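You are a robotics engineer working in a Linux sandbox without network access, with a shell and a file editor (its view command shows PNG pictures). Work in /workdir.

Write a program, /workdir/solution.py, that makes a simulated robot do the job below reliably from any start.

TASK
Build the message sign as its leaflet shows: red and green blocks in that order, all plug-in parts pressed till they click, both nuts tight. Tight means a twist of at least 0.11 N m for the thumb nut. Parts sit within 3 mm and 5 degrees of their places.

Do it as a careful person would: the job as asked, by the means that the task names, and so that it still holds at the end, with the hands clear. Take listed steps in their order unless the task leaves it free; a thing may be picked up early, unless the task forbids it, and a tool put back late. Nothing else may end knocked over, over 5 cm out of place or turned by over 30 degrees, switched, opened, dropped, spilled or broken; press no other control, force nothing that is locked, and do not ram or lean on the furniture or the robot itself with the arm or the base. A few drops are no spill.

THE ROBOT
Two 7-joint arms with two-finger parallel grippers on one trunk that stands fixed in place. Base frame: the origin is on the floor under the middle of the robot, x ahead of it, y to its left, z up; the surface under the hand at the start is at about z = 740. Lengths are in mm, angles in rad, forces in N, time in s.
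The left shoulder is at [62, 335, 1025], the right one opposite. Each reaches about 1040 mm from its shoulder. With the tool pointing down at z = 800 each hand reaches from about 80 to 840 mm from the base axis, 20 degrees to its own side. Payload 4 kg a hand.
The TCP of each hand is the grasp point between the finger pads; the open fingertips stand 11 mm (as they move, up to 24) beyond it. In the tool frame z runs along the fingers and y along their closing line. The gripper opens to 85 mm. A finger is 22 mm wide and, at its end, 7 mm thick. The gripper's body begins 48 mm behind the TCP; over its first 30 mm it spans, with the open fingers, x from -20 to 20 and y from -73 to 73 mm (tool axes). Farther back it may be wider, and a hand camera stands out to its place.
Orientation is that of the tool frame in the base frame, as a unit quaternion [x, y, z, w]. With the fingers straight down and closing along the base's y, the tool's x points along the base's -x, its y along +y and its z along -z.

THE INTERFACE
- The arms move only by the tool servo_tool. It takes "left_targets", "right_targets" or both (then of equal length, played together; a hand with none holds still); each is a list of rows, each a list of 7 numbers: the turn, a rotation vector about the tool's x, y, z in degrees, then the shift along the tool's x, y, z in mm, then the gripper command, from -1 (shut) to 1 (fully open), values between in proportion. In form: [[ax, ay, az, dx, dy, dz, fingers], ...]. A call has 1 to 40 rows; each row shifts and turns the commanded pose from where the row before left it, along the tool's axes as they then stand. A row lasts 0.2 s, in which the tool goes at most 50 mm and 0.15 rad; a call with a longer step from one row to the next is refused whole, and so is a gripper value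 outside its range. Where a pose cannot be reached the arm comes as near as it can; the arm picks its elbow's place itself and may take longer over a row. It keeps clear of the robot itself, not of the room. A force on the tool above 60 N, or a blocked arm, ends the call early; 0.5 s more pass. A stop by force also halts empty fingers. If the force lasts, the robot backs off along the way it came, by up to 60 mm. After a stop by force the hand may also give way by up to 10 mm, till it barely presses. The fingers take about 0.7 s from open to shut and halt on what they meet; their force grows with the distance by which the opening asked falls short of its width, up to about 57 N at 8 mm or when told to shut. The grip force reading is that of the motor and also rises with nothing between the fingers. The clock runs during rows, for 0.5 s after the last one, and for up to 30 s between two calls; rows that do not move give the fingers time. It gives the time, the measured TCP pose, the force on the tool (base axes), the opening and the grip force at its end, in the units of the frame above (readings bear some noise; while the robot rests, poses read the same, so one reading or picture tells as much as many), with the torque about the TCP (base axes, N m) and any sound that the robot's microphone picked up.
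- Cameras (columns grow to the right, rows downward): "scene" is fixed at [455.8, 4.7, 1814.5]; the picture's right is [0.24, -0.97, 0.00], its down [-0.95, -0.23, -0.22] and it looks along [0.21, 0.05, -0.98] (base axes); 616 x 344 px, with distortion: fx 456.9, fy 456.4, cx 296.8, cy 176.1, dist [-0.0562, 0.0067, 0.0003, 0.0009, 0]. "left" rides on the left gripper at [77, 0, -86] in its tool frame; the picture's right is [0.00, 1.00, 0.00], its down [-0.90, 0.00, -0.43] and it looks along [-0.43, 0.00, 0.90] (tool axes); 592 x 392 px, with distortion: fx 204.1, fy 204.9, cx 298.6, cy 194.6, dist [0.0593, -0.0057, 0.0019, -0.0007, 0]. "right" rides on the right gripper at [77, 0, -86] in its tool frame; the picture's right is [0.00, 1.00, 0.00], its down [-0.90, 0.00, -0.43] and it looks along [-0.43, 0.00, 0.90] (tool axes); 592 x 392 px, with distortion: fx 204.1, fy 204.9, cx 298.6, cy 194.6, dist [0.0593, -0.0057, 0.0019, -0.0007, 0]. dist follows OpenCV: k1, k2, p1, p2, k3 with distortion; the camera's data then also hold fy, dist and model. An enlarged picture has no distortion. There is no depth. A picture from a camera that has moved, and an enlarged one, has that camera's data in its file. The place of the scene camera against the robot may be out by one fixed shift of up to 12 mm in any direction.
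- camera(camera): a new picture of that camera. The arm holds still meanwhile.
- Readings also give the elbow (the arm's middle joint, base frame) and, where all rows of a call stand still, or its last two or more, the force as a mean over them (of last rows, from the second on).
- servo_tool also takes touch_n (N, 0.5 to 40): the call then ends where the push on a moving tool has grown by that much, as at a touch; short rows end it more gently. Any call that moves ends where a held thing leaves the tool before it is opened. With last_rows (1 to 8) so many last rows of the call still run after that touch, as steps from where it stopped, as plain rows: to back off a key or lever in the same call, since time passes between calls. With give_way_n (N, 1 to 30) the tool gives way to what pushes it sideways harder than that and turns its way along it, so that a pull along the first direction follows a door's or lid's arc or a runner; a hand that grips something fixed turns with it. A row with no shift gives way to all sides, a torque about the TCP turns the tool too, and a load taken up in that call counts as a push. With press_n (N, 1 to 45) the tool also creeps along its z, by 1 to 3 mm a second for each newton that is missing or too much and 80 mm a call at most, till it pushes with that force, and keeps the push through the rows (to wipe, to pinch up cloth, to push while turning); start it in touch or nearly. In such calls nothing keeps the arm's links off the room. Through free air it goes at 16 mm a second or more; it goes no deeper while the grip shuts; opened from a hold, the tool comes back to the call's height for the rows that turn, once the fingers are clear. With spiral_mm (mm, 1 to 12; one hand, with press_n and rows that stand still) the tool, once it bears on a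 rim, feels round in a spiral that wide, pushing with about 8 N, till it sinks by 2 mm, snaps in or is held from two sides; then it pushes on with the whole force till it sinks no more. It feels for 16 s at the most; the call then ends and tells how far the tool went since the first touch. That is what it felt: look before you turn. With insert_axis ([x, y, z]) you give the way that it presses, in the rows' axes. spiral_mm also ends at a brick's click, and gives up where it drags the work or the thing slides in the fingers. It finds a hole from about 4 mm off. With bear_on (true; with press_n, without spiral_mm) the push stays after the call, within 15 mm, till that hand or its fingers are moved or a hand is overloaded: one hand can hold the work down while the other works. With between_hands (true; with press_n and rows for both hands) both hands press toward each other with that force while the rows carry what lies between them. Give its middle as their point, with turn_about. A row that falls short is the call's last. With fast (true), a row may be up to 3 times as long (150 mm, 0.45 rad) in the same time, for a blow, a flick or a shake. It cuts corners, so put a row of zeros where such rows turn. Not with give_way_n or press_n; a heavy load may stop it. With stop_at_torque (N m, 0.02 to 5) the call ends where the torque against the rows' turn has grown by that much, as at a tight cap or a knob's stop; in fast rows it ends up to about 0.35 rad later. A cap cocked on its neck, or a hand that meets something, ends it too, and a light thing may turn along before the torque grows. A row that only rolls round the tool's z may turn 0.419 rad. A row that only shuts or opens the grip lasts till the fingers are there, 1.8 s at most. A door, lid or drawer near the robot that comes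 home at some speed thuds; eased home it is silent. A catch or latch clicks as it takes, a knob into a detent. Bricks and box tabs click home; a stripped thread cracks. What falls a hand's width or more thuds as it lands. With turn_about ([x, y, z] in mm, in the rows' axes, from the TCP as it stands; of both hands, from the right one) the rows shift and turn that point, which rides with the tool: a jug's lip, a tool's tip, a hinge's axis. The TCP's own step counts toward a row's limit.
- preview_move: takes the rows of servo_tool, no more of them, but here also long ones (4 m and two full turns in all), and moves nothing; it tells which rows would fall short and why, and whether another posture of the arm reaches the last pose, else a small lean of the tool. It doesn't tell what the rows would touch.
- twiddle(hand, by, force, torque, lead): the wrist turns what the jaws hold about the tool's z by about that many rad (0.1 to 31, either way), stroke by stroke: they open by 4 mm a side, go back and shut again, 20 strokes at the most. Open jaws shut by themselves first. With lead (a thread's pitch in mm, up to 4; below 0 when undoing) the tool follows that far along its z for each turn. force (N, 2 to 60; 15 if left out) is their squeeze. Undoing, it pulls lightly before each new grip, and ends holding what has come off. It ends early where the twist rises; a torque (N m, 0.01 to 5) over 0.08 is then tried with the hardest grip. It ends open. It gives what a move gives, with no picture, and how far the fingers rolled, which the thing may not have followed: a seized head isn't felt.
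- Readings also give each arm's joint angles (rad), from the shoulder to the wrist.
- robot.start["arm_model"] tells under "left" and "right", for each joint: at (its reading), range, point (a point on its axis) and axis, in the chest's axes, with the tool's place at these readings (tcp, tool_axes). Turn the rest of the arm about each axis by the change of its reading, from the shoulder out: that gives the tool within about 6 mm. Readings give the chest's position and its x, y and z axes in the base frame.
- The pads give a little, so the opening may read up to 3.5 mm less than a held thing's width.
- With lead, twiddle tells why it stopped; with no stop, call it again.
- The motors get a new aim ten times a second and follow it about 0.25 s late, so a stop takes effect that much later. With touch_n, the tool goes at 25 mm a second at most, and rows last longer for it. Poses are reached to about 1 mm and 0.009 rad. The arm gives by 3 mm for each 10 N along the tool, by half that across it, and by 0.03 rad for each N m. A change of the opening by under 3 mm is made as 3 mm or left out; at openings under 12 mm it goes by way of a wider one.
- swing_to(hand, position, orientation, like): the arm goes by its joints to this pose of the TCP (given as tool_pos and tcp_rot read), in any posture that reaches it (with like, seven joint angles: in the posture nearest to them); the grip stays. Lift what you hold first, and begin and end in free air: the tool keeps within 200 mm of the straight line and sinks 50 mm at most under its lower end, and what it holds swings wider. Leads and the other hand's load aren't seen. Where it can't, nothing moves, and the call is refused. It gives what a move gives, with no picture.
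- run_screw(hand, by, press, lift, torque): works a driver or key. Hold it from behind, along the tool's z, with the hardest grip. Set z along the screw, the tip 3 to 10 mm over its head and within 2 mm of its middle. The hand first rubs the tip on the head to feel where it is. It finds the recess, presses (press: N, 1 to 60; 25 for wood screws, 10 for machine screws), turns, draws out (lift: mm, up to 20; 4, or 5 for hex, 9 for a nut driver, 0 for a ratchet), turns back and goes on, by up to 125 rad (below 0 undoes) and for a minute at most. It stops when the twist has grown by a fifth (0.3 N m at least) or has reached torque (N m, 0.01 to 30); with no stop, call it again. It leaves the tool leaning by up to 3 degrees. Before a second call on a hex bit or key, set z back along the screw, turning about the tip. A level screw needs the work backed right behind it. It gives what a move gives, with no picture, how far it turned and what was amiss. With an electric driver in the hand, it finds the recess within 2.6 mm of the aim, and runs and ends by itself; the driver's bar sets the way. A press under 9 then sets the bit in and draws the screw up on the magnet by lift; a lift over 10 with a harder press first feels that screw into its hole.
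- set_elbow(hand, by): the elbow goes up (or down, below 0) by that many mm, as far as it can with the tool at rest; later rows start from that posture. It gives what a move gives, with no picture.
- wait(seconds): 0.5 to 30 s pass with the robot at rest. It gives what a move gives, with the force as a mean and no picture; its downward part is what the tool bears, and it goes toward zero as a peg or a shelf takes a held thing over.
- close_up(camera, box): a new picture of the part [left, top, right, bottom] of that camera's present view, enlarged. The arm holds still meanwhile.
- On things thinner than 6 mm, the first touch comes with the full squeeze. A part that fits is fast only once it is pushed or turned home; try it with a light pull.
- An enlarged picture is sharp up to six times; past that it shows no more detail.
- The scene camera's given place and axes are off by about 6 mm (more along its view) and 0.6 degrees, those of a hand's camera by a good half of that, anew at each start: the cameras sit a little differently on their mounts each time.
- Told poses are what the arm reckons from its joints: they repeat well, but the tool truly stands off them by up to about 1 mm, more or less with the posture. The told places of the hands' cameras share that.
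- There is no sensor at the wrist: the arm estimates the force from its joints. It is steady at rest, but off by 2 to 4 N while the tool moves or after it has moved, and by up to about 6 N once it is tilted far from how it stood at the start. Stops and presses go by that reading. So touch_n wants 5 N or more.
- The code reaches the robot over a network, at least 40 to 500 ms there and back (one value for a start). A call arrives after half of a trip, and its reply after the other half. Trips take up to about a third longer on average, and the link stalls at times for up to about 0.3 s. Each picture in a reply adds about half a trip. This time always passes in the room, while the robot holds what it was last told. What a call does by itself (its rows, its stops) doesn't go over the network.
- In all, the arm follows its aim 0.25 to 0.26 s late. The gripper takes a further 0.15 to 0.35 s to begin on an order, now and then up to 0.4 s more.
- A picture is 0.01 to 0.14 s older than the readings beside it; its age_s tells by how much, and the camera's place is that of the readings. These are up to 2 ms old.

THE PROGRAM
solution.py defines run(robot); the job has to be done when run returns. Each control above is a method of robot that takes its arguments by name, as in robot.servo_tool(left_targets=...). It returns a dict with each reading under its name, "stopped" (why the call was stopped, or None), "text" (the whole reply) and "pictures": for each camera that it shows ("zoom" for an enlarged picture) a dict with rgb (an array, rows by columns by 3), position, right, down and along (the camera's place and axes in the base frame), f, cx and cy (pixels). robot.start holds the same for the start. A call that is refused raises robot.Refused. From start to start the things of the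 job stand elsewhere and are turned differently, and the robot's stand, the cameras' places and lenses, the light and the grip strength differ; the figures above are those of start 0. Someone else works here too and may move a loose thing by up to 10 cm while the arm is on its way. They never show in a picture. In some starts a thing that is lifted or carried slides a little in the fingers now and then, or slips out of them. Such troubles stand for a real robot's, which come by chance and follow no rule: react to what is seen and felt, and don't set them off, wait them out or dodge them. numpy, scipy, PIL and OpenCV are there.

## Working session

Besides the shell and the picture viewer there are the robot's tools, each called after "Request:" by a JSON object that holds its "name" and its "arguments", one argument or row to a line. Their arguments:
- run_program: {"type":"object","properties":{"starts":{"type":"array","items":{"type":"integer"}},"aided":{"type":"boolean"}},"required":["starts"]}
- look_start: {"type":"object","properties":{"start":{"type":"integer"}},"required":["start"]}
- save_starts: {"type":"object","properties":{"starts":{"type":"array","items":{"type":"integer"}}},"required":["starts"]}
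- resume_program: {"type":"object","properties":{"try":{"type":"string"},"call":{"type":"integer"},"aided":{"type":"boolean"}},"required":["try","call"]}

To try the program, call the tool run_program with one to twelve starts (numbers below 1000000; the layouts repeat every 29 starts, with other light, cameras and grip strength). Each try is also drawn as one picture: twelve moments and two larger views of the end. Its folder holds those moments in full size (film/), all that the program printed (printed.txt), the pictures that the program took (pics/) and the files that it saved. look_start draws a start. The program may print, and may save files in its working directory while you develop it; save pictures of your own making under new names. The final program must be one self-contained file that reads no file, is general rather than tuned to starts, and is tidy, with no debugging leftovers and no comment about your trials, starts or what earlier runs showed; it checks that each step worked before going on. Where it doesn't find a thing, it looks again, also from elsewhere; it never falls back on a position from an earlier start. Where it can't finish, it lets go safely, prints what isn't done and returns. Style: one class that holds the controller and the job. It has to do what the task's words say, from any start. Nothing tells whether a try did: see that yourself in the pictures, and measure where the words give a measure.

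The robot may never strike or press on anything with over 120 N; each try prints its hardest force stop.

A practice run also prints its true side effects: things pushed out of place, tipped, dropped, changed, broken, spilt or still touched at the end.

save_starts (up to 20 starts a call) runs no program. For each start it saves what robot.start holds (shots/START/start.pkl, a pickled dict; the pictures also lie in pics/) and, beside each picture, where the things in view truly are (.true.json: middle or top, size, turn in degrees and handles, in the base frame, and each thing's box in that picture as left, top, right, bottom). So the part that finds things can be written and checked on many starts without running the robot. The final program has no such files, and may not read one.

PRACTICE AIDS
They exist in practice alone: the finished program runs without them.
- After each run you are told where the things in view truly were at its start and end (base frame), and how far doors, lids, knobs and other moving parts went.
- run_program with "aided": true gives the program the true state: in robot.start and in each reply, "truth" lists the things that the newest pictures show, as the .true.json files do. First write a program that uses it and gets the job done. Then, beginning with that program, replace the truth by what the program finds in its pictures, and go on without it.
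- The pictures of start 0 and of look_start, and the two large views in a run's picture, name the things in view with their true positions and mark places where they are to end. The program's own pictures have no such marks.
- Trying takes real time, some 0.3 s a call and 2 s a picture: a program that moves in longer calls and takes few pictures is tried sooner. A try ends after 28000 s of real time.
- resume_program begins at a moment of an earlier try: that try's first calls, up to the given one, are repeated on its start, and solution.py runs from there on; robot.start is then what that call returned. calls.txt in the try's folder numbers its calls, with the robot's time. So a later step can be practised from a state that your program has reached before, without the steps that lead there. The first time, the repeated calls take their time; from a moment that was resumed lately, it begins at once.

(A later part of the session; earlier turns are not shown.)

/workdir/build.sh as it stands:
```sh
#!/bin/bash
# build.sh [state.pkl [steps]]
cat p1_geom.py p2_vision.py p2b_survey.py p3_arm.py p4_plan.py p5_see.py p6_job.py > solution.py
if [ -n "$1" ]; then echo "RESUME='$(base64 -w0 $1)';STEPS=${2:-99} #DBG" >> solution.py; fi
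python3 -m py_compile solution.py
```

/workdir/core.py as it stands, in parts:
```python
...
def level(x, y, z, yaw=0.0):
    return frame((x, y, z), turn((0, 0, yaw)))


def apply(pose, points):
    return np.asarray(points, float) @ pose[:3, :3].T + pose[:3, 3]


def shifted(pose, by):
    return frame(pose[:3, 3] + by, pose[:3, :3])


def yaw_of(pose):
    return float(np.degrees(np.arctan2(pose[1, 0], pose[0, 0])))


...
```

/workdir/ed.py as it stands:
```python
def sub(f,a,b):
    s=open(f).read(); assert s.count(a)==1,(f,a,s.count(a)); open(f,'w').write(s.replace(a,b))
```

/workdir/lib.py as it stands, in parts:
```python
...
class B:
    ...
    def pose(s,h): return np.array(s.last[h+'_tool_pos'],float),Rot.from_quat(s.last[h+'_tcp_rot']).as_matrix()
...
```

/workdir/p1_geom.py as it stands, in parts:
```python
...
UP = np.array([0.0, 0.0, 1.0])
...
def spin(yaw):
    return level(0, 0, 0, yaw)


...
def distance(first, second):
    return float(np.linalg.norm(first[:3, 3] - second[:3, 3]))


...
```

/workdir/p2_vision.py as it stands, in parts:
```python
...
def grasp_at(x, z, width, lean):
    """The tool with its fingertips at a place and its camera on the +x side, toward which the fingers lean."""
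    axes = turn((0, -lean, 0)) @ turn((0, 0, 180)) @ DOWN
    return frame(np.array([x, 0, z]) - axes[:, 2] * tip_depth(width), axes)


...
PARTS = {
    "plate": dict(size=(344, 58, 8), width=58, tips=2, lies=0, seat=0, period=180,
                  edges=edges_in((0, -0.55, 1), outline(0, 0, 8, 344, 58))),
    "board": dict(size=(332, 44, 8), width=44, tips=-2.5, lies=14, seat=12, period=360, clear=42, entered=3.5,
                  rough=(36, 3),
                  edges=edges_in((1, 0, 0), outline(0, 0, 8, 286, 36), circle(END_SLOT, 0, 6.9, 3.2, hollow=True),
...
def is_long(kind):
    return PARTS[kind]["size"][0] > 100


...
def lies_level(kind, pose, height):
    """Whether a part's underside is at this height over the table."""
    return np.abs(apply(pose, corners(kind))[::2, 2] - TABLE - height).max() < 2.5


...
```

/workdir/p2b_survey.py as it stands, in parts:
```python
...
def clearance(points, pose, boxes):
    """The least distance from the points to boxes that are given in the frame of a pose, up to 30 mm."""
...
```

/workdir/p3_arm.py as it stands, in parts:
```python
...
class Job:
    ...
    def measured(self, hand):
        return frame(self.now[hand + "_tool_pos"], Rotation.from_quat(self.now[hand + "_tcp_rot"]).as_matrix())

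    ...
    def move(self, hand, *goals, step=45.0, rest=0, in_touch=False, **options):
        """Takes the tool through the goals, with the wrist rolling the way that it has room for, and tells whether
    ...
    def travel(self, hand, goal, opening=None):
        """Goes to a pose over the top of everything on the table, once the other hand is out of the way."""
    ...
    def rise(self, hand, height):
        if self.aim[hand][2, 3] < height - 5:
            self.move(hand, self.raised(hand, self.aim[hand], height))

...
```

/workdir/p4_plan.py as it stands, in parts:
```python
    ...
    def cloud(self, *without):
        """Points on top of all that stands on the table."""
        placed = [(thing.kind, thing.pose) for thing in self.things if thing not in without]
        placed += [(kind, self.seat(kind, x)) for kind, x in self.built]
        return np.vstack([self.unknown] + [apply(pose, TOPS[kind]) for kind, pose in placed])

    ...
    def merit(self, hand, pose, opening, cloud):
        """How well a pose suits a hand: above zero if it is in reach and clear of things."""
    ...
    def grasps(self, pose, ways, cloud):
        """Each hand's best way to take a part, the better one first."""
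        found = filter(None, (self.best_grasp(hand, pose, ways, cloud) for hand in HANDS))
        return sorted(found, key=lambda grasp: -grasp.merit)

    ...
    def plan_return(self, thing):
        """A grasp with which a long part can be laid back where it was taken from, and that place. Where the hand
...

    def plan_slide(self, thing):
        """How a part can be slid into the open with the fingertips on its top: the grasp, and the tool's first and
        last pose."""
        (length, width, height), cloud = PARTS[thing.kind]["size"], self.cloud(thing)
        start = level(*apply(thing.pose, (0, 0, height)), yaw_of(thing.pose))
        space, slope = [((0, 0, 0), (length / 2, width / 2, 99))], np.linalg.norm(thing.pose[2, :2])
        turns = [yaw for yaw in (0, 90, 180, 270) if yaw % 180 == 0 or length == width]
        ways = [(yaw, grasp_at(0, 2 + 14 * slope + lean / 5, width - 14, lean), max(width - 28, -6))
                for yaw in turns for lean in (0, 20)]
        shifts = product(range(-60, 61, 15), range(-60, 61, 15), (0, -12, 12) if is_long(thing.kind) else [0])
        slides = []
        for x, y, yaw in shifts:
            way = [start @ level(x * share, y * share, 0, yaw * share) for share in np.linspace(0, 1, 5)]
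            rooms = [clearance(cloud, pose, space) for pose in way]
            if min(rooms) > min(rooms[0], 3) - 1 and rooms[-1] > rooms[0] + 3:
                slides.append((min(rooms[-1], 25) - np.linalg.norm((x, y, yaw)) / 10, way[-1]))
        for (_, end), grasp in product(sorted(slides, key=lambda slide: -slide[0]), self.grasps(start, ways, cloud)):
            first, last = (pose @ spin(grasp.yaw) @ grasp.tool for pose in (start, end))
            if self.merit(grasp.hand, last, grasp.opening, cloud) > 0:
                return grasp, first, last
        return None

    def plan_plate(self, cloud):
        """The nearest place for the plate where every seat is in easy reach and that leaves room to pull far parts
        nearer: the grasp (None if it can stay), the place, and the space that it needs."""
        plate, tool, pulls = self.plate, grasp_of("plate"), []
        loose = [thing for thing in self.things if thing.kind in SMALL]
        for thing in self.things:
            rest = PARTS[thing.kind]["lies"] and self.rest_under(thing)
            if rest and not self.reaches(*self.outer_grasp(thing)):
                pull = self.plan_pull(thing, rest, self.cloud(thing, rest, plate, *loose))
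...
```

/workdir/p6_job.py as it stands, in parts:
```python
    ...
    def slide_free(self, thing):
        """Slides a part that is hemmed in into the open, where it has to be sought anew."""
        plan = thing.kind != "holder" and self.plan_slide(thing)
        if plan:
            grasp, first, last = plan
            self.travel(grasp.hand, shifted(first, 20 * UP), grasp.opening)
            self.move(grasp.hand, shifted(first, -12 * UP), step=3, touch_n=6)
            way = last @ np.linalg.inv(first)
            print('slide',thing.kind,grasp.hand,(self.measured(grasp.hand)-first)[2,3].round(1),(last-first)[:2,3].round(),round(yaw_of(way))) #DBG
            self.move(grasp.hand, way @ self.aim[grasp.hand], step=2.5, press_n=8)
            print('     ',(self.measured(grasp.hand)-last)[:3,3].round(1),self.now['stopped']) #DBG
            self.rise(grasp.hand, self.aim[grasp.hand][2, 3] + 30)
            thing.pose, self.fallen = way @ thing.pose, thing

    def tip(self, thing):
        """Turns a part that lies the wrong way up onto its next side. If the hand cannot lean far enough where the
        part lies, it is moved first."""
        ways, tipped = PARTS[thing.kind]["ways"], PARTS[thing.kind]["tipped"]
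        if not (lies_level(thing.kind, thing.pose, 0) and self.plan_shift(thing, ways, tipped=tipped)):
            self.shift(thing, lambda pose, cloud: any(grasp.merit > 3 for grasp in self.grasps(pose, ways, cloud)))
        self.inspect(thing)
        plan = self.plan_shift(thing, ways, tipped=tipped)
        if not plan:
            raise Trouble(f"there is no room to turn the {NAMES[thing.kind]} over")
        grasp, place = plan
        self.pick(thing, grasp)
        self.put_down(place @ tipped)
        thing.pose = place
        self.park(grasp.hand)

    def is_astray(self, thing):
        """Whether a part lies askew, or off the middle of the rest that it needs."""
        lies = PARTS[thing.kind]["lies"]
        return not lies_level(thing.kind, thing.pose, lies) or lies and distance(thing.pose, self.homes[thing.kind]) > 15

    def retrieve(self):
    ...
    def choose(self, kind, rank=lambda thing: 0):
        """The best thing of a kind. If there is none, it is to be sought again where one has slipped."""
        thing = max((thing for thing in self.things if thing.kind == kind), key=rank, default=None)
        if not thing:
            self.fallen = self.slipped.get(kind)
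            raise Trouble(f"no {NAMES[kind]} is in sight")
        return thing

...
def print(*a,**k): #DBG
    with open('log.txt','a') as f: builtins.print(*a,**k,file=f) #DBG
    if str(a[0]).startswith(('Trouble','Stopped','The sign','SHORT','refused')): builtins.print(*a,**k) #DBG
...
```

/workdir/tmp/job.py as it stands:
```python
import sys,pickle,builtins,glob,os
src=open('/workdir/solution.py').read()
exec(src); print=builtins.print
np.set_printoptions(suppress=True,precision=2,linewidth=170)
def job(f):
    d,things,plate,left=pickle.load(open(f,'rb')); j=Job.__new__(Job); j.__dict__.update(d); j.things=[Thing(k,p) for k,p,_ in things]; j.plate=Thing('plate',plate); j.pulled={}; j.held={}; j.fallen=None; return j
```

View /workdir/tmp/m.png

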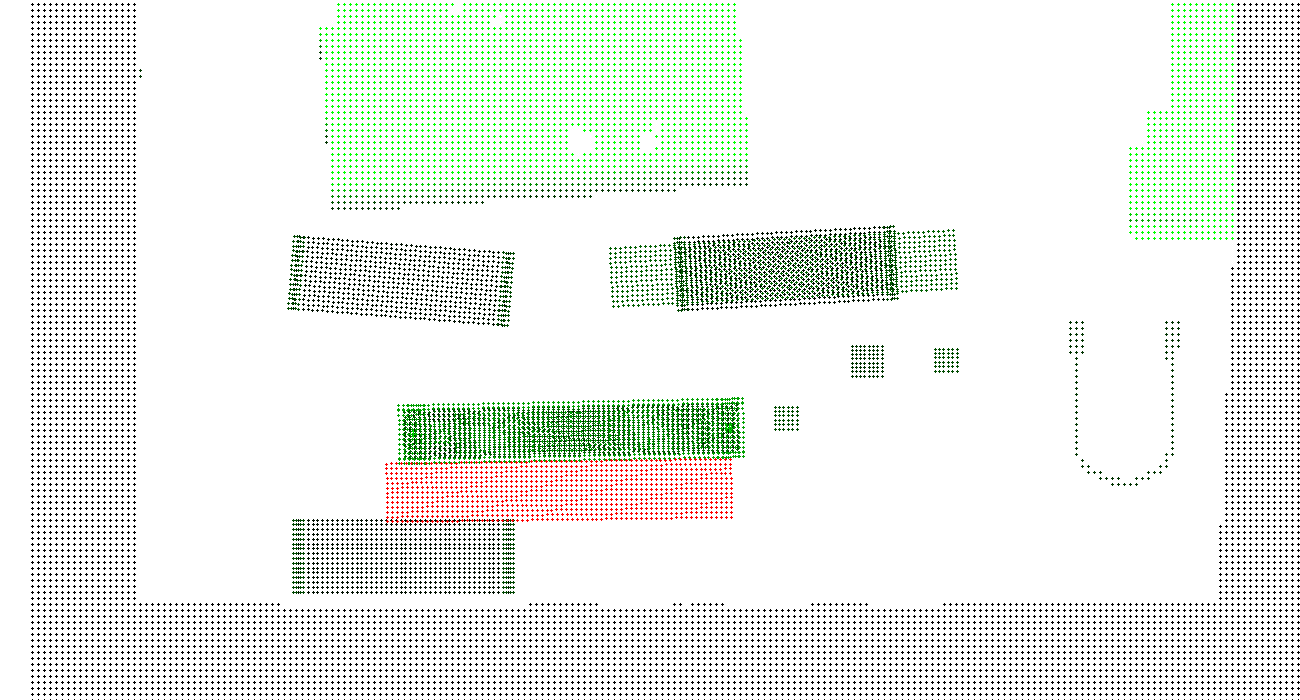

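```bash
cd /workdir && cat > tmp/e1.py <<'EOF'
from ed import sub
import re
s=open('p4_plan.py').read()
a=s.index('    def plan_slide'); b=s.index('    def plan_plate')
s=s[:a]+'''    def plan_slide(self, thing):
        """How a part can be slid into the open with the fingertips on its top, first along and then aside: the
        grasp, and the tool's poses at the corners of the way."""
        (length, width, height), cloud = PARTS[thing.kind]["size"], self.cloud(thing)
        start = level(*apply(thing.pose, (0, 0, height)), yaw_of(thing.pose))
        space, slope = [((0, 0, 0), (length / 2, width / 2, 99))], np.linalg.norm(thing.pose[2, :2])
        turns = [yaw for yaw in (0, 90, 180, 270) if yaw % 180 == 0 or length == width]
        ways = [(yaw, grasp_at(0, 2 + 14 * slope + lean / 5, width - 14, lean), max(width - 28, -6))
                for yaw in turns for lean in (0, 20)]
        slides, shares = [], np.linspace(0, 1, 5)
        for along, aside, yaw in product(np.linspace(-1, 1, 13) * (length / 2 + 30), range(-45, 46, 15),
                                         (0, -12, 12) if is_long(thing.kind) else [0]):
            way = [start @ level(along * share, 0, 0) for share in shares]
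            way += [start @ level(along, aside * share, 0, yaw * share) for share in shares[1:]]
            rooms = [clearance(cloud, pose, space) for pose in way]
            if min(rooms) > min(rooms[0], 3) - 2 and rooms[-1] > rooms[0] + 3:
                slides.append((min(rooms[-1], 25) - np.linalg.norm((along, aside, yaw)) / 10, way[::4]))
        for (_, way), grasp in product(sorted(slides, key=lambda slide: -slide[0]), self.grasps(start, ways, cloud)):
            path = [pose @ spin(grasp.yaw) @ grasp.tool for pose in way]
            if all(self.merit(grasp.hand, pose, grasp.opening, cloud) > 0 for pose in path):
                return grasp, path
        return None

'''+s[b:]
open('p4_plan.py','w').write(s)
s=open('p6_job.py').read()
a=s.index('            grasp, first, last = plan'); b=s.index('    def tip(self')
s=s[:a]+'''            grasp, (first, *path) = plan
            self.travel(grasp.hand, shifted(first, 20 * UP), grasp.opening)
            self.move(grasp.hand, shifted(first, -12 * UP), step=3, touch_n=6)
            print('slide',thing.kind,grasp.hand,(self.measured(grasp.hand)-first)[2,3].round(1),[(p-first)[:2,3].round() for p in path]) #DBG
            for corner in path:
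                self.move(grasp.hand, shifted(corner, (self.aim[grasp.hand] - corner)[2, 3] * UP), step=4, press_n=8)
                print('     ',(self.measured(grasp.hand)-corner)[:3,3].round(1),self.now['stopped']) #DBG
            self.rise(grasp.hand, self.aim[grasp.hand][2, 3] + 30)
            thing.pose, self.fallen = path[-1] @ np.linalg.inv(first) @ thing.pose, thing

'''+s[b:]
s=s.replace('''        lies = PARTS[thing.kind]["lies"]
        return not lies_level(thing.kind, thing.pose, lies) or lies and distance(thing.pose, self.homes[thing.kind]) > 15
''','''        kind, lies = thing.kind, PARTS[thing.kind]["lies"]
        return not lies_level(kind, thing.pose, lies) or lies and distance(thing.pose, self.homes[kind]) > 15
''')
open('p6_job.py','w').write(s)
EOF
python3 tmp/e1.py 2>&1 || PYTHONPATH=. python3 tmp/e1.py; ./build.sh; cat > tmp/sl2.py <<'EOF'
exec(open('tmp/job.py').read())
import time
j=job('runs/078_start150/state_36.pkl')
w=j.choose('window'); w.pose=level(509.4,90.8,740,90.8)
t=time.time(); p=j.plan_slide(w); print(time.time()-t)
if p: print(p[0].hand,p[0].merit,p[0].opening,[(q[:3,3].round(),round(yaw_of(q))) for q in p[1]])
w.pose=p[1][-1]@np.linalg.inv(p[1][0])@w.pose
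print(j.plan_return(w))
EOF
./px tmp/sl2.py; cat p3_arm.py
```

```text
4.370384693145752
right 3.437353434933225 38 [(array([509.,  91., 767.]), 91), (array([512., -78., 767.]), 91), (array([482., -78., 767.]), 91)]
(Grasp(merit=np.float64(9.740275136093697), hand='left', yaw=180, tool=array([[ 1.  , -0.  ,  0.  , 70.  ],
       [-0.  , -1.  ,  0.  ,  0.  ],
       [ 0.  ,  0.  , -1.  , 18.68],
       [ 0.  ,  0.  ,  0.  ,  1.  ]]), width=np.float64(58.0), opening=np.float64(72.0)), array([[ -0.06,   1.  ,   0.  , 720.78],
       [ -1.  ,  -0.06,   0.  , 249.56],
       [  0.  ,   0.  ,   1.  , 754.  ],
       [  0.  ,   0.  ,   0.  ,   1.  ]]))


# The robot and the job

TOPS = {kind: tops(kind) for kind in PARTS}
SWEEP = {"plate": [((0, 0, 20), (172, 29, 20))], "rest": [((0, 0, 10), (110, 36, 10)), ((0, 0, 17), (172, 29, 3))]}
CRUISE = TABLE + 100
# The views of a block that calibrate a camera: the tool's roll, the distance, the tilt off the tool's axis, its lean.
CALIBRATION = ((-90, 180, 15, 0), (-90, 300, 25, 0), (0, 300, 5, 0), (0, 180, 32, 0), (0, 200, 20, 22),
               (90, 200, 20, 22), (90, 180, 15, 0), (90, 300, 25, 0))
PITCH = 0.8
TWIST = 0.18  # N m; a nut is tight from 0.11 on
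GIVE = 0.17  # mm that the arm yields across the tool for each newton
PRESSES = ((12, 22, 33, 45), (12, 22, 33, 45, 45, None), (12, 22, 33, 45, 45, None, None, None))
RETRIES = ((0, 0), (-0.7, 0), (0.7, 0), (0, 0), (0, 0.7), (0, -0.7), (-1.4, 0), (1.4, 0))  # mm beside a seat
Grasp = namedtuple("Grasp", "merit hand yaw tool width opening")


class Trouble(Exception):
    """A step did not work."""


class Thing:
    """Something that lies on the table."""

    def __init__(self, kind, pose):
        self.kind, self.pose = kind, pose


class Job:
    """Controls both arms and builds the sign."""

    def __init__(self, robot):
        self.robot, self.now, self.heard = robot, robot.start, ""
        # The commanded poses and grips, and the hands whose aim may have crept since they touched something.
        self.aim = {hand: self.measured(hand) for hand in HANDS}
        self.fingers, self.touched = {hand: 1.0 for hand in HANDS}, set()
        # The steps of the build, those that are done, the plate, and the pose of the sign.
        self.steps, self.built, self.plate, self.sign = [], [], None, None
        # The loose things, points on all else, where long parts belong, and where one was sought in vain.
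        self.things, self.unknown, self.homes, self.doubtful, self.surveys = [], None, {}, [], 0
        # The part in a hand, its pose in the tool now and when it was taken, the grasp and the jaws' gap.
        self.held, self.hold, self.taken, self.grasp, self.gap = {}, {}, None, None, 0.0
        # The part that is to be sought, and the last one of each kind that has slipped.
        self.fallen, self.slipped = None, {}
        # What has been moved only to reach something, and has to go back.
        self.pulled, self.pulled_for, self.borrowed = {}, None, None
        # Each camera's lens, its told place on the tool and the fix to that; each arm's build.
        self.lens, self.mount, self.mounts, self.fix, self.shoulder, self.roll_sign = {}, {}, {}, {}, {}, {}
        for hand in HANDS:
            picture = robot.start["pictures"][hand]
            self.lens[hand] = {key: picture.get(key) for key in ("f", "fy", "cx", "cy", "dist")}
            self.lens[hand]["size"] = picture["rgb"].shape[1::-1]
            self.note_mount(hand, told_pose(picture))
            self.fix[hand] = np.eye(4)
            arm = robot.start["arm_model"][hand]
            shoulder, elbow, wrist = np.array(arm["point"])[[1, 3, 5]]
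            self.shoulder[hand] = shoulder + robot.start["chest position"]
            self.roll_sign[hand] = np.sign(np.dot(arm["axis"][6], arm["tcp"] - wrist))
            self.arm_length = np.linalg.norm(elbow - shoulder) + np.linalg.norm(wrist - elbow)
            self.hand_length = np.linalg.norm(arm["tcp"] - wrist)

    # Moving the arms

    def measured(self, hand):
        return frame(self.now[hand + "_tool_pos"], Rotation.from_quat(self.now[hand + "_tcp_rot"]).as_matrix())

    def note_mount(self, hand, told):
        """The tool's readings are noisy, so the camera's place on it is the median over all its pictures."""
        mount = np.linalg.inv(self.measured(hand)) @ told
        self.mounts.setdefault(hand, []).append([mount[:3, 3], turn_of(mount[:3, :3])])
        position, rotation = np.median(self.mounts[hand], 0)
        self.mount[hand] = frame(position, turn(rotation))

    def to_wrist(self, hand, pose):
        return pose[:3, 3] - self.hand_length * pose[:3, 2] - self.shoulder[hand]

    def bearing(self, hand, pose):
        x, y, _ = self.to_wrist(hand, pose)
        return np.degrees(np.arctan2(y, x))

    def winding(self, hand, pose):
        """About how far the last joint is rolled from its middle at a pose."""
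        return wrap(180 + self.bearing(hand, pose) - yaw_and_lean(pose)[0])

    def slack(self, hand, pose):
        """How much farther the arm could stretch from a pose."""
        return self.arm_length - np.linalg.norm(self.to_wrist(hand, pose))

    def reaches(self, hand, pose, margin=12.0):
        return margin <= self.slack(hand, pose) <= 480 and abs(self.winding(hand, pose)) <= 155

    def rows_to(self, hand, start, goal, step, roll=None):
        """Servo rows along a straight line, turning the way that is nearest to roll, and the pose they end at."""
        (yaw0, lean0), (yaw1, lean1) = yaw_and_lean(start), yaw_and_lean(goal)
        swing = wrap(yaw1 - yaw0)
        if roll is not None:
            swing += 360 * np.round((roll - swing) / 360)
        shift = goal[:3, 3] - start[:3, 3]
        count = int(max(np.linalg.norm(shift) / step, (abs(swing) + np.linalg.norm(lean1 - lean0)) / 8.0)) + 1
        rows, last = [], start
        for share in np.arange(1, count + 1) / count:
            pose = tool_pose(start[:3, 3] + share * shift, yaw0 + share * swing, lean0 + share * (lean1 - lean0))
            change = np.linalg.inv(last) @ pose
            rotation, slide = np.round(turn_of(change[:3, :3]), 1), np.round(change[:3, 3], 1)
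            rows.append([*rotation.tolist(), *slide.tolist(), self.fingers[hand]])
            last = last @ frame(slide, turn(rotation))
        return rows, last

    def move(self, hand, *goals, step=45.0, rest=0, in_touch=False, **options):
        """Takes the tool through the goals, with the wrist rolling the way that it has room for, and tells whether
        it arrived. In touch with something, the arm gives and may end off its aim."""
        rows, last, still = [], self.aim[hand], [[0, 0, 0, 0, 0, 0, self.fingers[hand]]]
        wound = np.degrees(self.now[hand + "_joint angles"][6]) * self.roll_sign[hand]
        for goal in goals:
            roll = None
            if abs(wrap(yaw_and_lean(goal)[0] - yaw_and_lean(last)[0])) > 12 or distance(goal, last) > 150:
                roll = wound - self.winding(hand, goal) + self.bearing(hand, goal) - self.bearing(hand, last)
                wound = self.winding(hand, goal)
            more, last = self.rows_to(hand, last, goal, step, roll)
            rows += (still if rows else []) + more
        rows += still * rest
        start, self.heard = self.aim[hand], ""
        for first in range(0, len(rows), 40):
            self.now = self.robot.servo_tool(**{hand + "_targets": rows[first:first + 40]}, **options)
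            self.heard += self.now["text"]
            if self.now["stopped"]:
                break
        if not (options or in_touch or self.now["stopped"]) and distance(last, self.measured(hand)) > 2.5:
            self.now = self.robot.servo_tool(**{hand + "_targets": still * 5})
            self.heard += self.now["text"]
        actual, stopped = self.measured(hand), self.now["stopped"] or ""
        arrived = not stopped and (in_touch or distance(last, actual) < 4 and angle(last, actual) < 1.5)
        if in_touch or not arrived or "press_n" in options:
            self.touched.update(HANDS)
        if not arrived and not options: print('SHORT', hand, stopped, (actual-last)[:3,3], angle(last, actual), round(self.slack(hand,last)), self.now[hand+'_joint angles'], self.now[hand+'_elbow'], self.now[hand+'_ft_force'], notes(self.heard)) #DBG
        if "row's line" in stopped or "press_n" in options and "now the measured one" not in self.heard:
            way = last[:3, 3] - start[:3, 3] if stopped else last[:3, 2]
            self.aim[hand] = shifted(last, way * (way @ (actual - last)[:3, 3]) / (way @ way))
        else:
            self.aim[hand] = last if arrived else actual
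        if "left the tool" in stopped and hand in self.held:
            self.lose(hand)
        return arrived

    def lose(self, hand):
        """Notes where a part has slipped out of a hand."""
        kind = self.held.pop(hand).kind
        pose = self.measured(hand) @ self.hold[hand] @ spin(-self.grasp.yaw)
        self.fallen = self.slipped[kind.split()[-1]] = Thing(kind, pose)
        raise Trouble(f"the {NAMES[kind]} slipped")

    def raised(self, hand, pose, height):
        """The pose lifted to a height and, where the arm is too short for that, drawn in toward the shoulder."""
        pose = shifted(pose, UP * max(0.0, height - pose[2, 3]))
        x, y, z = self.to_wrist(hand, pose)
        room = np.sqrt((self.arm_length - 6) ** 2 - z ** 2)
        return shifted(pose, np.array([x, y, 0]) * min(0.0, room / np.hypot(x, y) - 1))

    def swing(self, hand, goal, like):
        """Goes to a pose by the joints. That also renews the arm's own aim, which creeps after every touch."""
        try:
            self.now = self.robot.swing_to(hand=hand, position=goal[:3, 3].tolist(), like=list(like),
                                           orientation=Rotation.from_matrix(goal[:3, :3]).as_quat().tolist())
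        except self.robot.Refused:
            print('refused') #DBG
            return
        self.aim[hand] = self.measured(hand) if self.now["stopped"] else goal

    def travel(self, hand, goal, opening=None):
        """Goes to a pose over the top of everything on the table, once the other hand is out of the way."""
        self.park(HANDS[hand == "left"])
        self.rise(hand, CRUISE)
        if opening:
            self.fingers[hand] = opening / 42.5 - 1
        above = self.raised(hand, goal, CRUISE)
        self.move(hand, above)
        if hand in self.touched:
            self.swing(hand, above, self.now[hand + "_joint angles"])
            self.touched.remove(hand)
        if distance(self.aim[hand], goal) > 1:
            self.move(hand, goal)

    def rise(self, hand, height):
        if self.aim[hand][2, 3] < height - 5:
            self.move(hand, self.raised(hand, self.aim[hand], height))

    def park(self, hand):
        """Takes a hand up to its own side, clear of the table and of the other hand."""
        side = 1 if hand == "left" else -1
        spot = tool_pose((430, side * 520, 1000), -side * 90)
        if distance(self.aim[hand], spot) > 10:
            self.rise(hand, CRUISE + 40)
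            self.move(hand, spot)
            self.swing(hand, spot, (-0.45, 0.3, 0, 1.6, 0, 1.2, -1.1))

    def settle(self, hand, goal, shift=0.6, tilt=0.35):
        """Moves exactly to a pose. The joints stick on very short ways, so a miss is mended by a new approach."""
        self.move(hand, goal, step=20)
        for side in (1, -1, 1):
            actual = self.measured(hand)
            if np.linalg.norm(actual[:2, 3] - goal[:2, 3]) < shift and angle(actual, goal) < tilt:
                break
            print('   settle',(actual[:3,3]-goal[:3,3]).round(2),turn_of(actual[:3,:3]@goal[:3,:3].T).round(2)) #DBG
            self.move(hand, shifted(goal @ frame((0, 0, 0), turn((side, side, 2 * side))), (-6, 6 * side, 14)))
            self.move(hand, goal, step=20)

    def grip(self, hand, opening):
        self.fingers[hand] = float(np.clip(opening / 42.5 - 1, -1, 1))
        self.now = self.robot.servo_tool(**{hand + "_targets": [[0, 0, 0, 0, 0, 0, self.fingers[hand]]]})
        return self.now[hand + "_finger_gap"]

    def shoot(self, hand, points=None, box=None):
        """A picture from a hand's camera, enlarged to these points, with its true place and the hand's outline."""
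        size = np.array([0, 0, *self.lens[hand]["size"]])
        box = size if box is None else np.tile(size[2:], 2) * box
        if points is not None:
            eye = self.measured(hand) @ self.mount[hand] @ self.fix[hand]
            pixels = project(dict(self.lens[hand], pose=eye), points)
            box = np.clip([*pixels.min(0), *pixels.max(0)], [0, 0, 40, 40], [*(size[2:] - 40), *size[2:]])
        picture = self.robot.close_up(camera=hand, box=[int(round(side)) for side in box])["pictures"]["zoom"]
        told = told_pose(picture)
        self.note_mount(hand, told)
        tool = told @ np.linalg.inv(self.mount[hand])
        boxes = [(tool @ frame(middle), np.add(half, 1.0))
                 for middle, half in hand_boxes(np.clip(self.now[hand + "_finger_gap"], 0, 85))[:-1]]
        return dict(picture, told=told, pose=told @ self.fix[hand], tool=tool, boxes=boxes)

    def viewpoint(self, hand, point, span, yaw, tilt, lean=(0, 0)):
        """The tool's pose that has a point this far from the camera and this far off the tool's axis."""
        pose = tool_pose((0, 0, 0), yaw, lean)
        sight = pose[:3, :3] @ turn((0, -tilt, 0)) @ UP
        return shifted(pose, np.asarray(point, float) - span * sight - (pose @ self.mount[hand])[:3, 3])

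    def outward(self, hand, point):
        x, y = np.asarray(point)[:2] - self.shoulder[hand][:2]
        return np.degrees(np.arctan2(y, x))
```

```bash
cd /workdir && cat p2b_survey.py
```

```text
def from_above(view, grid):
    """The view's colours on a level grid, balanced so that the mat looks as usual, and which cells it sees."""
    colours, inside = sample(view, np.float32(view["rgb"]), grid)
    colours, seen = np.maximum(colours, 0), inside & ~hidden(view, grid)
    green = seen & (colours[..., 1] > 1.12 * colours[..., ::2].max(-1))
    return colours * (MAT / np.median(colours[green], 0) if green.sum() > 200 else 1), seen


def ramp(value, low, high):
    return np.clip((value - low) / (high - low), 0, 1)


def morph(mask, operation, size):
    return cv2.morphologyEx(np.uint8(mask), operation, np.ones((int(size),) * 2, np.uint8)) > 0


def shades(colours):
    """How much each cell looks like the mat, like paper and like each kind of small part, from 0 to 1."""
    fine = np.log(colours[..., 1] + 20)
    grain = cv2.medianBlur(np.float32(np.abs(fine - cv2.medianBlur(np.float32(fine), 3))), 5)
    red, green, blue = np.moveaxis(np.log(cv2.GaussianBlur(colours, (0, 0), 0.6) + 8), -1, 0)
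    grey = ramp(abs(green - red), 0.24, 0.14) * ramp(abs(green - blue), 0.3, 0.15)
    paper, dark = ramp(green, 4.8, 5.0) * grey, ramp(green, 4.5, 4.2)
    return {
        "mat": ramp(abs(green - red - 0.31), 0.2, 0.12) * ramp(abs(green - blue - 0.27), 0.2, 0.12)
        * ramp(grain, 0.035, 0.015) * (1 - dark),
        "paper": paper,
        "dark": dark,
        "holder": paper,
        "red": ramp(red - green, 0.0, 0.3) * ramp(green - blue, 0.6, 0.35),
        "green": ramp(grain, 0.015, 0.04) * ramp(green - np.maximum(red, blue), 0.02, 0.12),
        "card": 3.5 * ramp(blue - green, -0.02, 0.12) * ramp(blue - red, 0.2, 0.35),
        "buzzer": ramp(green, 4.85, 4.5) * grey,
        "nut": ramp(green - blue, 0.35, 0.6) * ramp(red - green, -0.25, -0.05) * ramp(red - green, 0.7, 0.5),
    }


def ring_mean(values, inner, outer):
    reach = int(outer / CELL)
    radius = CELL * np.hypot(*np.mgrid[-reach:reach + 1, -reach:reach + 1])
    kernel = np.float32((radius >= inner) & (radius <= outer))
    return cv2.filter2D(np.float32(values), -1, kernel / kernel.sum(), borderType=cv2.BORDER_CONSTANT)


def footprint(kind, pose, margin=0.0):
    """The cells of the table's grid that a part covers."""
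    local = apply(np.linalg.inv(pose), GRID)
    return np.all(np.abs(local[..., :2]) < np.array(PARTS[kind]["size"][:2]) / 2 + margin, -1)


def at_cells(values, points):
    cells = np.clip((points[..., :2] - GRID[0, 0, :2]) / CELL + 0.5, 0, np.array(values.shape) - 1).astype(int)
    return values[cells[..., 0], cells[..., 1]]


def table_maps(views):
    """For each place of the table, how much it looks like the mat, like paper and like each kind of small part."""
    sights = [from_above(view, GRID) for view in views]
    aside = np.array([np.where(seen, np.linalg.norm(GRID[..., :2] - view["pose"][:2, 3], axis=2), np.inf)
                      for view, (_, seen) in zip(views, sights)])
    maps = dict.fromkeys((*GROUNDS, *SMALL), 0)
    for number, (colours, seen) in enumerate(sights):
        shade = shades(colours)
        for kind in GROUNDS:
            maps[kind] = maps[kind] + shade[kind] * seen * (aside.argmin(0) == number)
        for kind, (filled, clear) in SMALL.items():
            like = np.minimum(ring_mean(shade[kind] * seen, 0, filled), 1) - ring_mean(shade[kind], clear, clear + 6)
            like *= ramp(ring_mean(shade["mat"] * seen, clear + 2, clear + 12), 0.1, 0.75)
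            maps[kind] = np.maximum(maps[kind], like * seen * (aside[number] < aside.min(0) + 130))
    return maps


def peaks(likeness):
    """The places of the table's grid that stand out, best first."""
    likeness = likeness.copy()
    while likeness.max() > 0.25:
        place = GRID[np.unravel_index(np.argmax(likeness), likeness.shape)]
        yield place[:2]
        likeness[np.linalg.norm(GRID - place, axis=2) < 30] = 0


def find_long(kind, views, taken):
    """The pose of a long part in the survey, outside the cells that are taken, or None."""
    part = PARTS[kind]
    middle = level(*GRID.mean((0, 1))[:2], TABLE + part["lies"])
    for yaws in (np.arange(66, 114, 1.5), np.arange(0, 180, 1.5)):
        pose, score = search(part, views, middle, (300, 520), yaws, 2.5, lambda places: ~at_cells(taken, places))
        if score > 0.3:
            return pose
    return None


def identify(kind, views, spot, others):
    """How a fallen part lies near a spot, away from the others of its kind: posture, pose and how well it shows.
    A part with few edges is only sought where two views show its colour."""

    def allowed(places):
        free = np.ones(GRID.shape[:2], bool)
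        if kind in ("buzzer", "card", "nut"):
            sights = [from_above(view, GRID + UP * (places[0, 0, 2] - 3 - GRID[0, 0, 2])) for view in views]
            free = sum(morph(ring_mean(shades(colours)[kind] * seen, 0, 5) > 0.6, cv2.MORPH_DILATE, 13)
                       for colours, seen in sights) > 1
        for other in others:
            free &= np.linalg.norm(GRID[..., :2] - other[:2, 3], axis=2) > 0.7 * PARTS[kind]["size"][0]
        return at_cells(free, places)

    for askew in (False, True):
        found = [(posture, *locate_fallen(posture, views, spot, allowed, askew))
                 for posture in PARTS if posture.split()[-1] == kind]
        print('  postures',[(k,round(float(a),2),p[:3,3].round().tolist()) for k,p,a in found]) #DBG
        best = max(found, key=lambda match: match[2])
        if best[2] > 0.97:
            break
    return best


def read_strip(view, scale):
    """The colours of the blocks in the leaflet's picture of the sign from above, from left to right, or None.
    That is a long bar of clear colours, black all round. The scale is in pixels to a millimetre."""
    colours = cv2.GaussianBlur(np.float32(view["rgb"]), (0, 0), 0.9 * scale)
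    bright = colours.min(2) > np.percentile(colours.min(2), 70)
    red, green, blue = np.moveaxis(np.log(colours / np.median(colours[bright], 0) + 0.03), -1, 0)
    is_red = (red - green > 0.25) & (green - blue < 0.25)
    is_green = (green - red > 0.25) & (green - blue > 0.1)
    lit = morph(morph(is_red | is_green, cv2.MORPH_CLOSE, 4 * scale), cv2.MORPH_OPEN, 6 * scale)
    count, labels = cv2.connectedComponents(np.uint8(lit))
    for label in range(1, count):
        bar = labels == label
        places = np.argwhere(bar)[:, ::-1]
        _, sides, axes = np.linalg.svd(places - places.mean(0), full_matrices=False)
        along = places @ axes[0] * np.sign(axes[0, 0])
        rim = morph(bar, cv2.MORPH_DILATE, 6 * scale) & ~bar
        if 95 < np.ptp(along) / scale < 190 and 5 < sides[0] / sides[1] < 7.5 and np.percentile(green[rim], 85) < -0.68:
            bins = np.digitize(along, np.linspace(along.min(), along.max(), len(SLOTS) + 1)[1:-1])
            shares = np.bincount(bins, is_red[bar] * 1.0 - is_green[bar]) / np.maximum(np.bincount(bins), 1)
            if np.abs(shares).min() > 0.65:
                return ["red" if share > 0 else "green" for share in shares]
    return None


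def by_label(view, pose):
    """A block's pose with its y toward a labelled side, where the pins are, or None if the view leaves doubt."""
    eye = apply(np.linalg.inv(pose), view["pose"][:3, 3])
    side = 90 * np.floor(np.degrees(np.arctan2(eye[1], eye[0])) / 90)
    spots = [[(19, y, z) for y in row for z in (8, 9, 10)] for row in ((-6, -2, 2, 6), (-16, -14, 14, 16))]
    shade = []
    for yaw in (side, side + 90):
        middle, ends = sample(view, np.float32(view["rgb"].mean(2)), apply(pose @ spin(yaw), spots))[0].mean(1)
        shade.append(middle / ends)
    print('  label',np.round(shade,2)) #DBG
    if min(shade) > 0.8 or np.ptp(shade) < 0.15:
        return None
    return pose @ spin(side + 90 * np.argmin(shade) - 90)


def unknown_things(maps, known):
    """Points on whatever is neither mat nor a known part. With no mat in front of it, it is beyond the table's
    edge. What is bulky and has no mat behind it stands at the back: the leaflet slopes up, a dark panel is upright."""
    mat, paper, dark = (maps[ground] > 0.5 for ground in GROUNDS)
    mat = morph(mat, cv2.MORPH_OPEN, 3)
    other = morph(~mat & ~known, cv2.MORPH_OPEN, 3)
    beyond, behind = np.cumsum(mat, 0) == 0, np.cumsum(mat[::-1], 0)[::-1] == 0
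    bulky = morph(morph(other & ~beyond, cv2.MORPH_CLOSE, 5), cv2.MORPH_OPEN, 15)
    labels = cv2.connectedComponents(np.uint8(bulky))[1]
    standing = np.isin(labels, labels[bulky & behind])
    upright = standing & morph(dark, cv2.MORPH_DILATE, 15) & ~morph(paper, cv2.MORPH_DILATE, 31)
    height = np.where(beyond, -5, np.maximum(1.7 * CELL * np.cumsum(standing, 0), np.where(upright, 150, 10)))
    return np.dstack([GRID[..., :2], TABLE + height])[::3, ::3][other[::3, ::3]]


def tops(kind):
    """Points on the upper faces of a part."""
    length, width, height = PARTS[kind]["size"]
    faces = [(0, 0, length, width, height)]
    if kind == "plate":
        faces += [(x, 0, 5, 5, z) for x in (-STUD, STUD) for z in (STUD_TOP / 2, STUD_TOP)]
    if kind == "rest":
        faces = [(0, 0, length, width, 3)] + [(x, 0, 10, width, height) for x in (-RAIL, RAIL)]
    if kind == "surround":
        faces = [(0, y, length, 4, z) for y in (-27, 27) for z in (height / 2, height)]
        faces += [(x, 0, 26, width, height) for x in (-159, 159)]
    return np.array([(along + x, across + y, z) for along, across, length, width, z in faces
                     for x in np.linspace(-length / 2, length / 2, int(length / 5) + 2)
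                     for y in np.linspace(-width / 2, width / 2, int(width / 5) + 2)])


def clearance(points, pose, boxes):
    """The least distance from the points to boxes that are given in the frame of a pose, up to 30 mm."""
    local = apply(np.linalg.inv(pose), points[np.abs(points[:, :2] - pose[:2, 3]).max(1) < 230])
    least = 30.0
    for middle, half in boxes:
        beyond = np.abs(local - middle) - half
        gaps = np.linalg.norm(np.maximum(beyond, 0), axis=1) + np.minimum(beyond.max(1), 0)
        least = gaps.min(initial=least)
    return least
```

```bash
cd /workdir && ./build.sh runs/076_start150/state_1058.pkl && tail -4 runs/078_start150/solution.py >> solution.py && tail -5 solution.py | cut -c1-150
```

```text
RESUME='gASVYgcAAAAAAAAofZQojAVoZWFyZJRYBgMAAGNsb2NrOiAyMjYwLjUKbGVmdF90b29sX3BvczogWzU3MC4yLCAtMTguNiwgMTAwMC4yXQpsZWZ0X3RjcF9yb3Q6IFswLjcwNiwgMC43MD
_r=Job.run
def r(self):
    w=self.choose('window'); self.things=[t for t in self.things if t.kind!='rest' or distance(t.pose,w.pose)>20]; _r(self)
Job.run=r
```

Request:
{"name": "resume_program", "arguments": {
  "try": "076_start150",
  "call": 1058
}}

```text
start 150: the program ran to its end; ended at 3753 s after 460 calls; force stops 0; side effects: none; picture: runs/079_start150/film.png
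truly, at the start (base frame, mm): sign back plate middle [570.0, 77.0, 764.0], turned -88.0 degrees; driver board middle [444.0, 245.0, 758.0], turned -89.0 degrees; sign surround middle [473.0, -174.0, 752.0], turned -88.0 degrees; sign window middle [719.0, 249.0, 755.0], turned -94.0 degrees; sign bezel middle [733.0, -135.0, 756.0], turned -87.0 degrees; green dot matrix block middle [531.0, 391.0, 747.0], turned -101.0 degrees; red dot matrix block middle [567.0, 296.0, 747.0], turned 107.0 degrees; red dot matrix block middle [679.0, -349.0, 747.0], turned 173.0 degrees; green dot matrix block middle [649.0, -133.0, 747.0], turned -58.0 degrees; red dot matrix block middle [593.0, 378.0, 747.0], turned 89.0 degrees; red dot matrix block middle [631.0, 295.0, 747.0], turned 69.0 degrees; controller card middle [573.0, -266.0, 747.0], turned 17.0 degrees; buzzer middle [577.0, -187.0, 748.0], turned -32.0 degrees; thumb nut middle [641.0, -297.0, 747.0], turned 96.0 degrees; thumb nut middle [581.0, -139.0, 747.0], turned 157.0 degrees; parts rest middle [444.0, 245.0, 747.0], turned -89.0 degrees
truly, at the end (base frame, mm): sign back plate middle [572.0, 78.0, 764.0], turned -88.0 degrees; driver board middle [571.0, 78.0, 756.0], turned -88.0 degrees; sign surround middle [572.0, 78.0, 760.0], turned -88.0 degrees; sign window middle [505.0, -27.0, 741.0], turned -90.0 degrees; sign bezel middle [733.0, -135.0, 756.0], turned -87.0 degrees; green dot matrix block middle [568.0, 175.0, 762.0], turned -88.0 degrees; red dot matrix block middle [574.0, 20.0, 762.0], turned -88.0 degrees; red dot matrix block middle [575.0, -19.0, 762.0], turned 92.0 degrees; green dot matrix block middle [572.0, 59.0, 762.0], turned -88.0 degrees; red dot matrix block middle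 [571.0, 98.0, 762.0], turned -88.0 degrees; red dot matrix block middle [569.0, 137.0, 762.0], turned 92.0 degrees; controller card middle [576.0, -54.0, 762.0], turned 92.0 degrees; buzzer middle [566.0, 210.0, 762.0], turned -63.0 degrees; thumb nut middle [641.0, -297.0, 747.0], turned 96.0 degrees; thumb nut middle [582.0, -139.0, 747.0], turned 157.0 degrees; power lead middle [569.0, -475.0, 743.0]
 not be taken where it lay.
SHORT left  [ 0.39 -0.04 -5.5 ] 0.1253359217430572 156 [0.576, 0.915, -0.318, 1.34, 0.311, 0.937, 0.586] [342.0, 154.1, 1282.9] [0.5, -1.4, -1.0] []
Trouble: the window could not be taken where it lay.
SHORT left  [-0.53  0.32 -5.4 ] 0.2491498377755637 156 [0.639, 0.892, -0.201, 1.353, 0.201, 0.915, 0.66] [326.1, 140.1, 1290.0] [0.0, -0.5, 1.5] []
Trouble: the window could not be taken where it lay.
Trouble: the window does not lie as it should.
SHORT left  [-0.32 -0.27 -6.4 ] 0.1060473745695588 134 [0.576, 0.977, -0.429, 1.241, 0.419, 1.007, 0.49] [354.1, 146.1, 1261.9] [1.0, -1.6, -0.1] []
Trouble: the window could not be taken where it lay.
SHORT left  [-0.19 -0.07 -5.7 ] 0.24616387037026757 157 [0.578, 0.908, -0.316, 1.354, 0.311, 0.923, 0.588] [339.9, 154.0, 1284.9] [-0.7, -1.5, 0.0] []
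Trouble: the window could not be taken where it lay.
SHORT left  [ 0.31  0.37 -5.4 ] 0.16621146663236003 157 [0.639, 0.894, -0.201, 1.353, 0.197, 0.915, 0.667] [326.1, 139.1, 1289.1] [0.6, -1.6, -0.2] []
Trouble: the window could not be taken where it lay.
Trouble: the window does not lie as it should.
SHORT left  [-0.01 -0.29 -5.4 ] 0.15449918393114392 158 [0.517, 0.935, -0.445, 1.344, 0.436, 0.962, 0.503] [355.9, 168.9, 1277.1] [0.5, -2.0, 0.6] []
Trouble: the window could not be taken where it lay.
SHORT left  [-0.08  0.17 -6.7 ] 0.2263752684884907 158 [0.576, 0.913, -0.325, 1.349, 0.321, 0.932, 0.583] [340.9, 154.0, 1284.0] [0.7, -0.7, -0.8] []
Trouble: the window could not be taken where it lay.
SHORT left  [ 0.08 -0.38 -5.8 ] 0.13735399970197198 158 [0.625, 0.897, -0.232, 1.354, 0.227, 0.915, 0.649] [329.0, 142.8, 1288.0] [0.3, -0.9, 0.0] []
Trouble: the window could not be taken where it lay.
Trouble: the window does not lie as it should.
SHORT left  [ 0.01  0.2  -6.4 ] 0.1136855858847399 158 [0.52, 0.934, -0.436, 1.349, 0.428, 0.953, 0.51] [355.1, 168.1, 1277.2] [0.2, -1.7, -0.5] []
Trouble: the window could not be taken where it lay.
SHORT left  [-0.5   0.05 -6.6 ] 0.1884806353563572 159 [0.578, 0.908, -0.321, 1.361, 0.318, 0.92, 0.59] [339.8, 153.9, 1285.1] [0.8, -1.7, -0.5] []
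Trouble: the window could not be taken where it lay.
SHORT left  [ 0.42  0.24 -5.8 ] 0.1633888579256148 159 [0.628, 0.895, -0.229, 1.36, 0.227, 0.911, 0.653] [328.0, 142.1, 1289.0] [0.4, -1.9, -0.7] []
Trouble: the window could not be taken where it lay.
Trouble: the window does not lie as it should.
Stopped. Not fitted: window, bezel, thumb nut, thumb nut.
```

```bash
cd /workdir && head -40 runs/079_start150/log.txt | cut -c1-200; head -60 runs/079_start150/calls.txt | cut -c1-200
```

```text
== step window 0 t 2261 call 0
Trouble: the window does not lie as it should.
  postures [('window', 0.84, [510.0, 91.0, 740.0])]
  postures [('window', 0.84, [510.0, 91.0, 740.0])]
  FALLEN window 0.84 [509.7  90.6 740.1] 90.8 [0. 0.] spot [509.  92.]
slide window right 0.1 [array([   2., -168.]), array([ -28., -169.])]
      [ 0.4  2.3 -1.7] None
      [ 3.7  0.2 -2.4] None
Trouble: the window could not be taken where it lay.
  postures [('window', 0.8, [512.0, -23.0, 740.0])]
  postures [('window', 0.8, [512.0, -23.0, 740.0])]
  FALLEN window 0.8 [512.4 -23.5 739.9] 92.1 [-0. -0.] spot [482. -78.]
slide window left -1.4 [array([  1., -34.]), array([-29., -35.])]
      [ 0.4  2.2 -1.5] None
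      [ 5.3 -0.3 -2.1] None
SHORT left  [ 0.27  0.14 -5.8 ] 0.16485068184164076 154 [0.428, 0.984, -0.621, 1.328, 0.606, 1.016, 0.38] [380.1, 191.8, 1261.0] [0.3, -1.2, 0.1] []
Trouble: the window could not be taken where it lay.
  postures [('window', 0.82, [513.0, -22.0, 740.0])]
  postures [('window', 0.82, [513.0, -22.0, 740.0])]
  FALLEN window 0.82 [512.8 -22.5 739.9] 92.0 [ 0. -0.] spot [484. -58.]
slide window left -1.3 [array([  1., -34.]), array([-29., -35.])]
      [ 1.   2.5 -1.5] None
      [ 4.8 -0.7 -2. ] None
SHORT left  [-0.23  0.06 -5.9 ] 0.30462965608403203 154 [0.529, 0.93, -0.408, 1.335, 0.403, 0.955, 0.513] [352.9, 166.0, 1277.9] [0.6, -0.5, 0.2] []
Trouble: the window could not be taken where it lay.
stock [('rest', 444, 246, 90), ('rest', 732, -136, 93), ('rest', 719, 249, 86), ('bezel', 732, -134, 93), ('window', 512, -21, 92), ('nut', 642, -294, 0), ('nut', 580, -136, 0), ('holder', 639, -217, 
== step window 0 t 2478 call 72
Trouble: the window does not lie as it should.
  postures [('window', 0.85, [512.0, -22.0, 740.0])]
  postures [('window', 0.85, [512.0, -22.0, 740.0])]
  FALLEN window 0.85 [512.3 -22.5 739.8] 91.9 [ 0. -0.] spot [512. -21.]
slide window left -1.5 [array([  2., -67.]), array([-28., -68.])]
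      [ 1.7  2.6 -1.8] None
      [ 6.  -0.4 -2.2] None
SHORT left  [ 0.11 -0.25 -6.8 ] 0.20406106241390387 131 [0.576, 0.981, -0.422, 1.225, 0.41, 1.016, 0.49] [355.0, 145.0, 1261.0] [1.7, -0.4, -0.1] []
Trouble: the window could not be taken where it lay.
  postures [('window', 0.81, [512.0, -23.0, 740.0])]
  postures [('window', 0.81, [512.0, -23.0, 740.0])]
  FALLEN window 0.81 [512.3 -22.9 739.9] 91.9 [ 0. -0.] spot [485. -91.]
slide window left -1.4 [array([  2., -67.]), array([-28., -68.])]
1 7.4 s servo_tool
2 10.4 s swing_to
3 13.5 s servo_tool
4 15.8 s swing_to
5 18.2 s servo_tool
6 18.3 s close_up
7 20.6 s servo_tool
8 20.7 s close_up
9 22.9 s servo_tool
10 23.1 s close_up
11 24.5 s servo_tool
12 24.6 s close_up
13 28.6 s servo_tool
14 30.5 s swing_to
15 32.3 s servo_tool
16 32.4 s close_up
17 33.9 s servo_tool
18 34.0 s close_up
19 35.5 s servo_tool
20 35.6 s close_up
21 53.6 s servo_tool
22 53.8 s close_up
23 75.8 s servo_tool
24 76.8 s swing_to
25 79.7 s servo_tool
26 79.8 s close_up
27 82.2 s servo_tool
28 82.3 s close_up
29 85.7 s servo_tool
30 85.9 s close_up
31 88.5 s servo_tool
32 89.4 s servo_tool
33 89.5 s close_up
34 90.7 s servo_tool
35 92.9 s servo_tool
36 93.0 s close_up
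37 96.6 s servo_tool
38 96.8 s close_up
39 98.4 s servo_tool
40 98.5 s close_up
41 100.1 s servo_tool
42 100.3 s close_up
43 106.9 s servo_tool
44 108.0 s swing_to
45 113.3 s servo_tool
46 113.4 s close_up
47 115.2 s servo_tool
48 115.3 s close_up
49 119.0 s servo_tool
50 119.1 s close_up
51 121.0 s servo_tool
52 121.8 s servo_tool
53 121.9 s close_up
54 123.2 s servo_tool
55 124.6 s servo_tool
56 124.7 s close_up
57 128.3 s servo_tool
58 128.4 s close_up
59 130.2 s servo_tool
60 130.4 s close_up
```

```bash
cd /workdir && grep -E "^slide|^      \[|FALLEN" runs/079_start150/log.txt | cut -c1-120 | awk 'NR%1==0' | head -60 | grep -E "FALLEN" | cut -c1-70; ls runs/079_start150/pics | head -30; cat pic.py
```

```text
  FALLEN window 0.84 [509.7  90.6 740.1] 90.8 [0. 0.] spot [509.  92.]
  FALLEN window 0.8 [512.4 -23.5 739.9] 92.1 [-0. -0.] spot [482. -78.
  FALLEN window 0.82 [512.8 -22.5 739.9] 92.0 [ 0. -0.] spot [484. -58
  FALLEN window 0.85 [512.3 -22.5 739.8] 91.9 [ 0. -0.] spot [512. -21
  FALLEN window 0.81 [512.3 -22.9 739.9] 91.9 [ 0. -0.] spot [485. -91
  FALLEN window 0.85 [512.3 -22.7 739.8] 91.8 [-0. -0.] spot [484. -91
  FALLEN window 0.83 [511.3 -23.4 739.8] 91.6 [ 0. -0.] spot [512. -26
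  FALLEN window 0.8 [511.2 -23.2 739.8] 91.6 [ 0. -0.] spot [482. -58.
  FALLEN window 0.89 [510.7 -23.9 740. ] 91.4 [-0. -0.] spot [483. -91
  FALLEN window 0.85 [510.6 -23.6 739.5] 91.4 [ 0.1 -1.3] spot [512. -
  FALLEN window 0.84 [510.  -23.7 740. ] 91.3 [ 0.2 -1.5] spot [481. -
  FALLEN window 0.82 [509.5 -24.1 741. ] 91.1 [ 0.2 -2.7] spot [481. -
  FALLEN window 0.85 [509.  -23.3 739.7] 91.1 [ 0. -0.] spot [509. -24
  FALLEN window 0.86 [508.8 -24.  740.1] 91.0 [ 0.1 -1.7] spot [480. -
  FALLEN window 0.85 [508.  -24.8 740.5] 90.8 [ 0.2 -1.6] spot [479. -
1118_zoom.json
1118_zoom.png
1120_zoom.json
1120_zoom.png
1122_zoom.json
1122_zoom.png
1124_zoom.json
1124_zoom.png
1140_zoom.json
1140_zoom.png
1142_zoom.json
1142_zoom.png
1144_zoom.json
1144_zoom.png
1159_zoom.json
1159_zoom.png
1161_zoom.json
1161_zoom.png
1163_zoom.json
1163_zoom.png
1176_zoom.json
1176_zoom.png
1178_zoom.json
1178_zoom.png
1180_zoom.json
1180_zoom.png
1182_zoom.json
1182_zoom.png
1187_zoom.json
1187_zoom.png
import glob,sys
def pics(run):
    calls=[int(l.split()[0]) for l in open(run+'/calls.txt') if 'close_up' in l]
    fs=sorted(glob.glob(run+'/pics/*zoom.png'),key=lambda f:int(f.split('/')[-1].split('_')[0]))
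    return dict(zip(calls,fs)) if len(calls)==len(fs) else (print('MISMATCH',len(calls),len(fs)),dict(zip(calls[::-1],fs[::-1])))[1]
if __name__=='__main__':
    from mont import mont
    P=pics(sys.argv[1]); a,b=int(sys.argv[2]),int(sys.argv[3]); ks=sorted(k for k in P if a<=k<=b); print(ks)
    n=int(sys.argv[4]) if sys.argv[4:] else 3
    mont([P[k] for k in ks],'tmp/m.png',n,1290//n)
```

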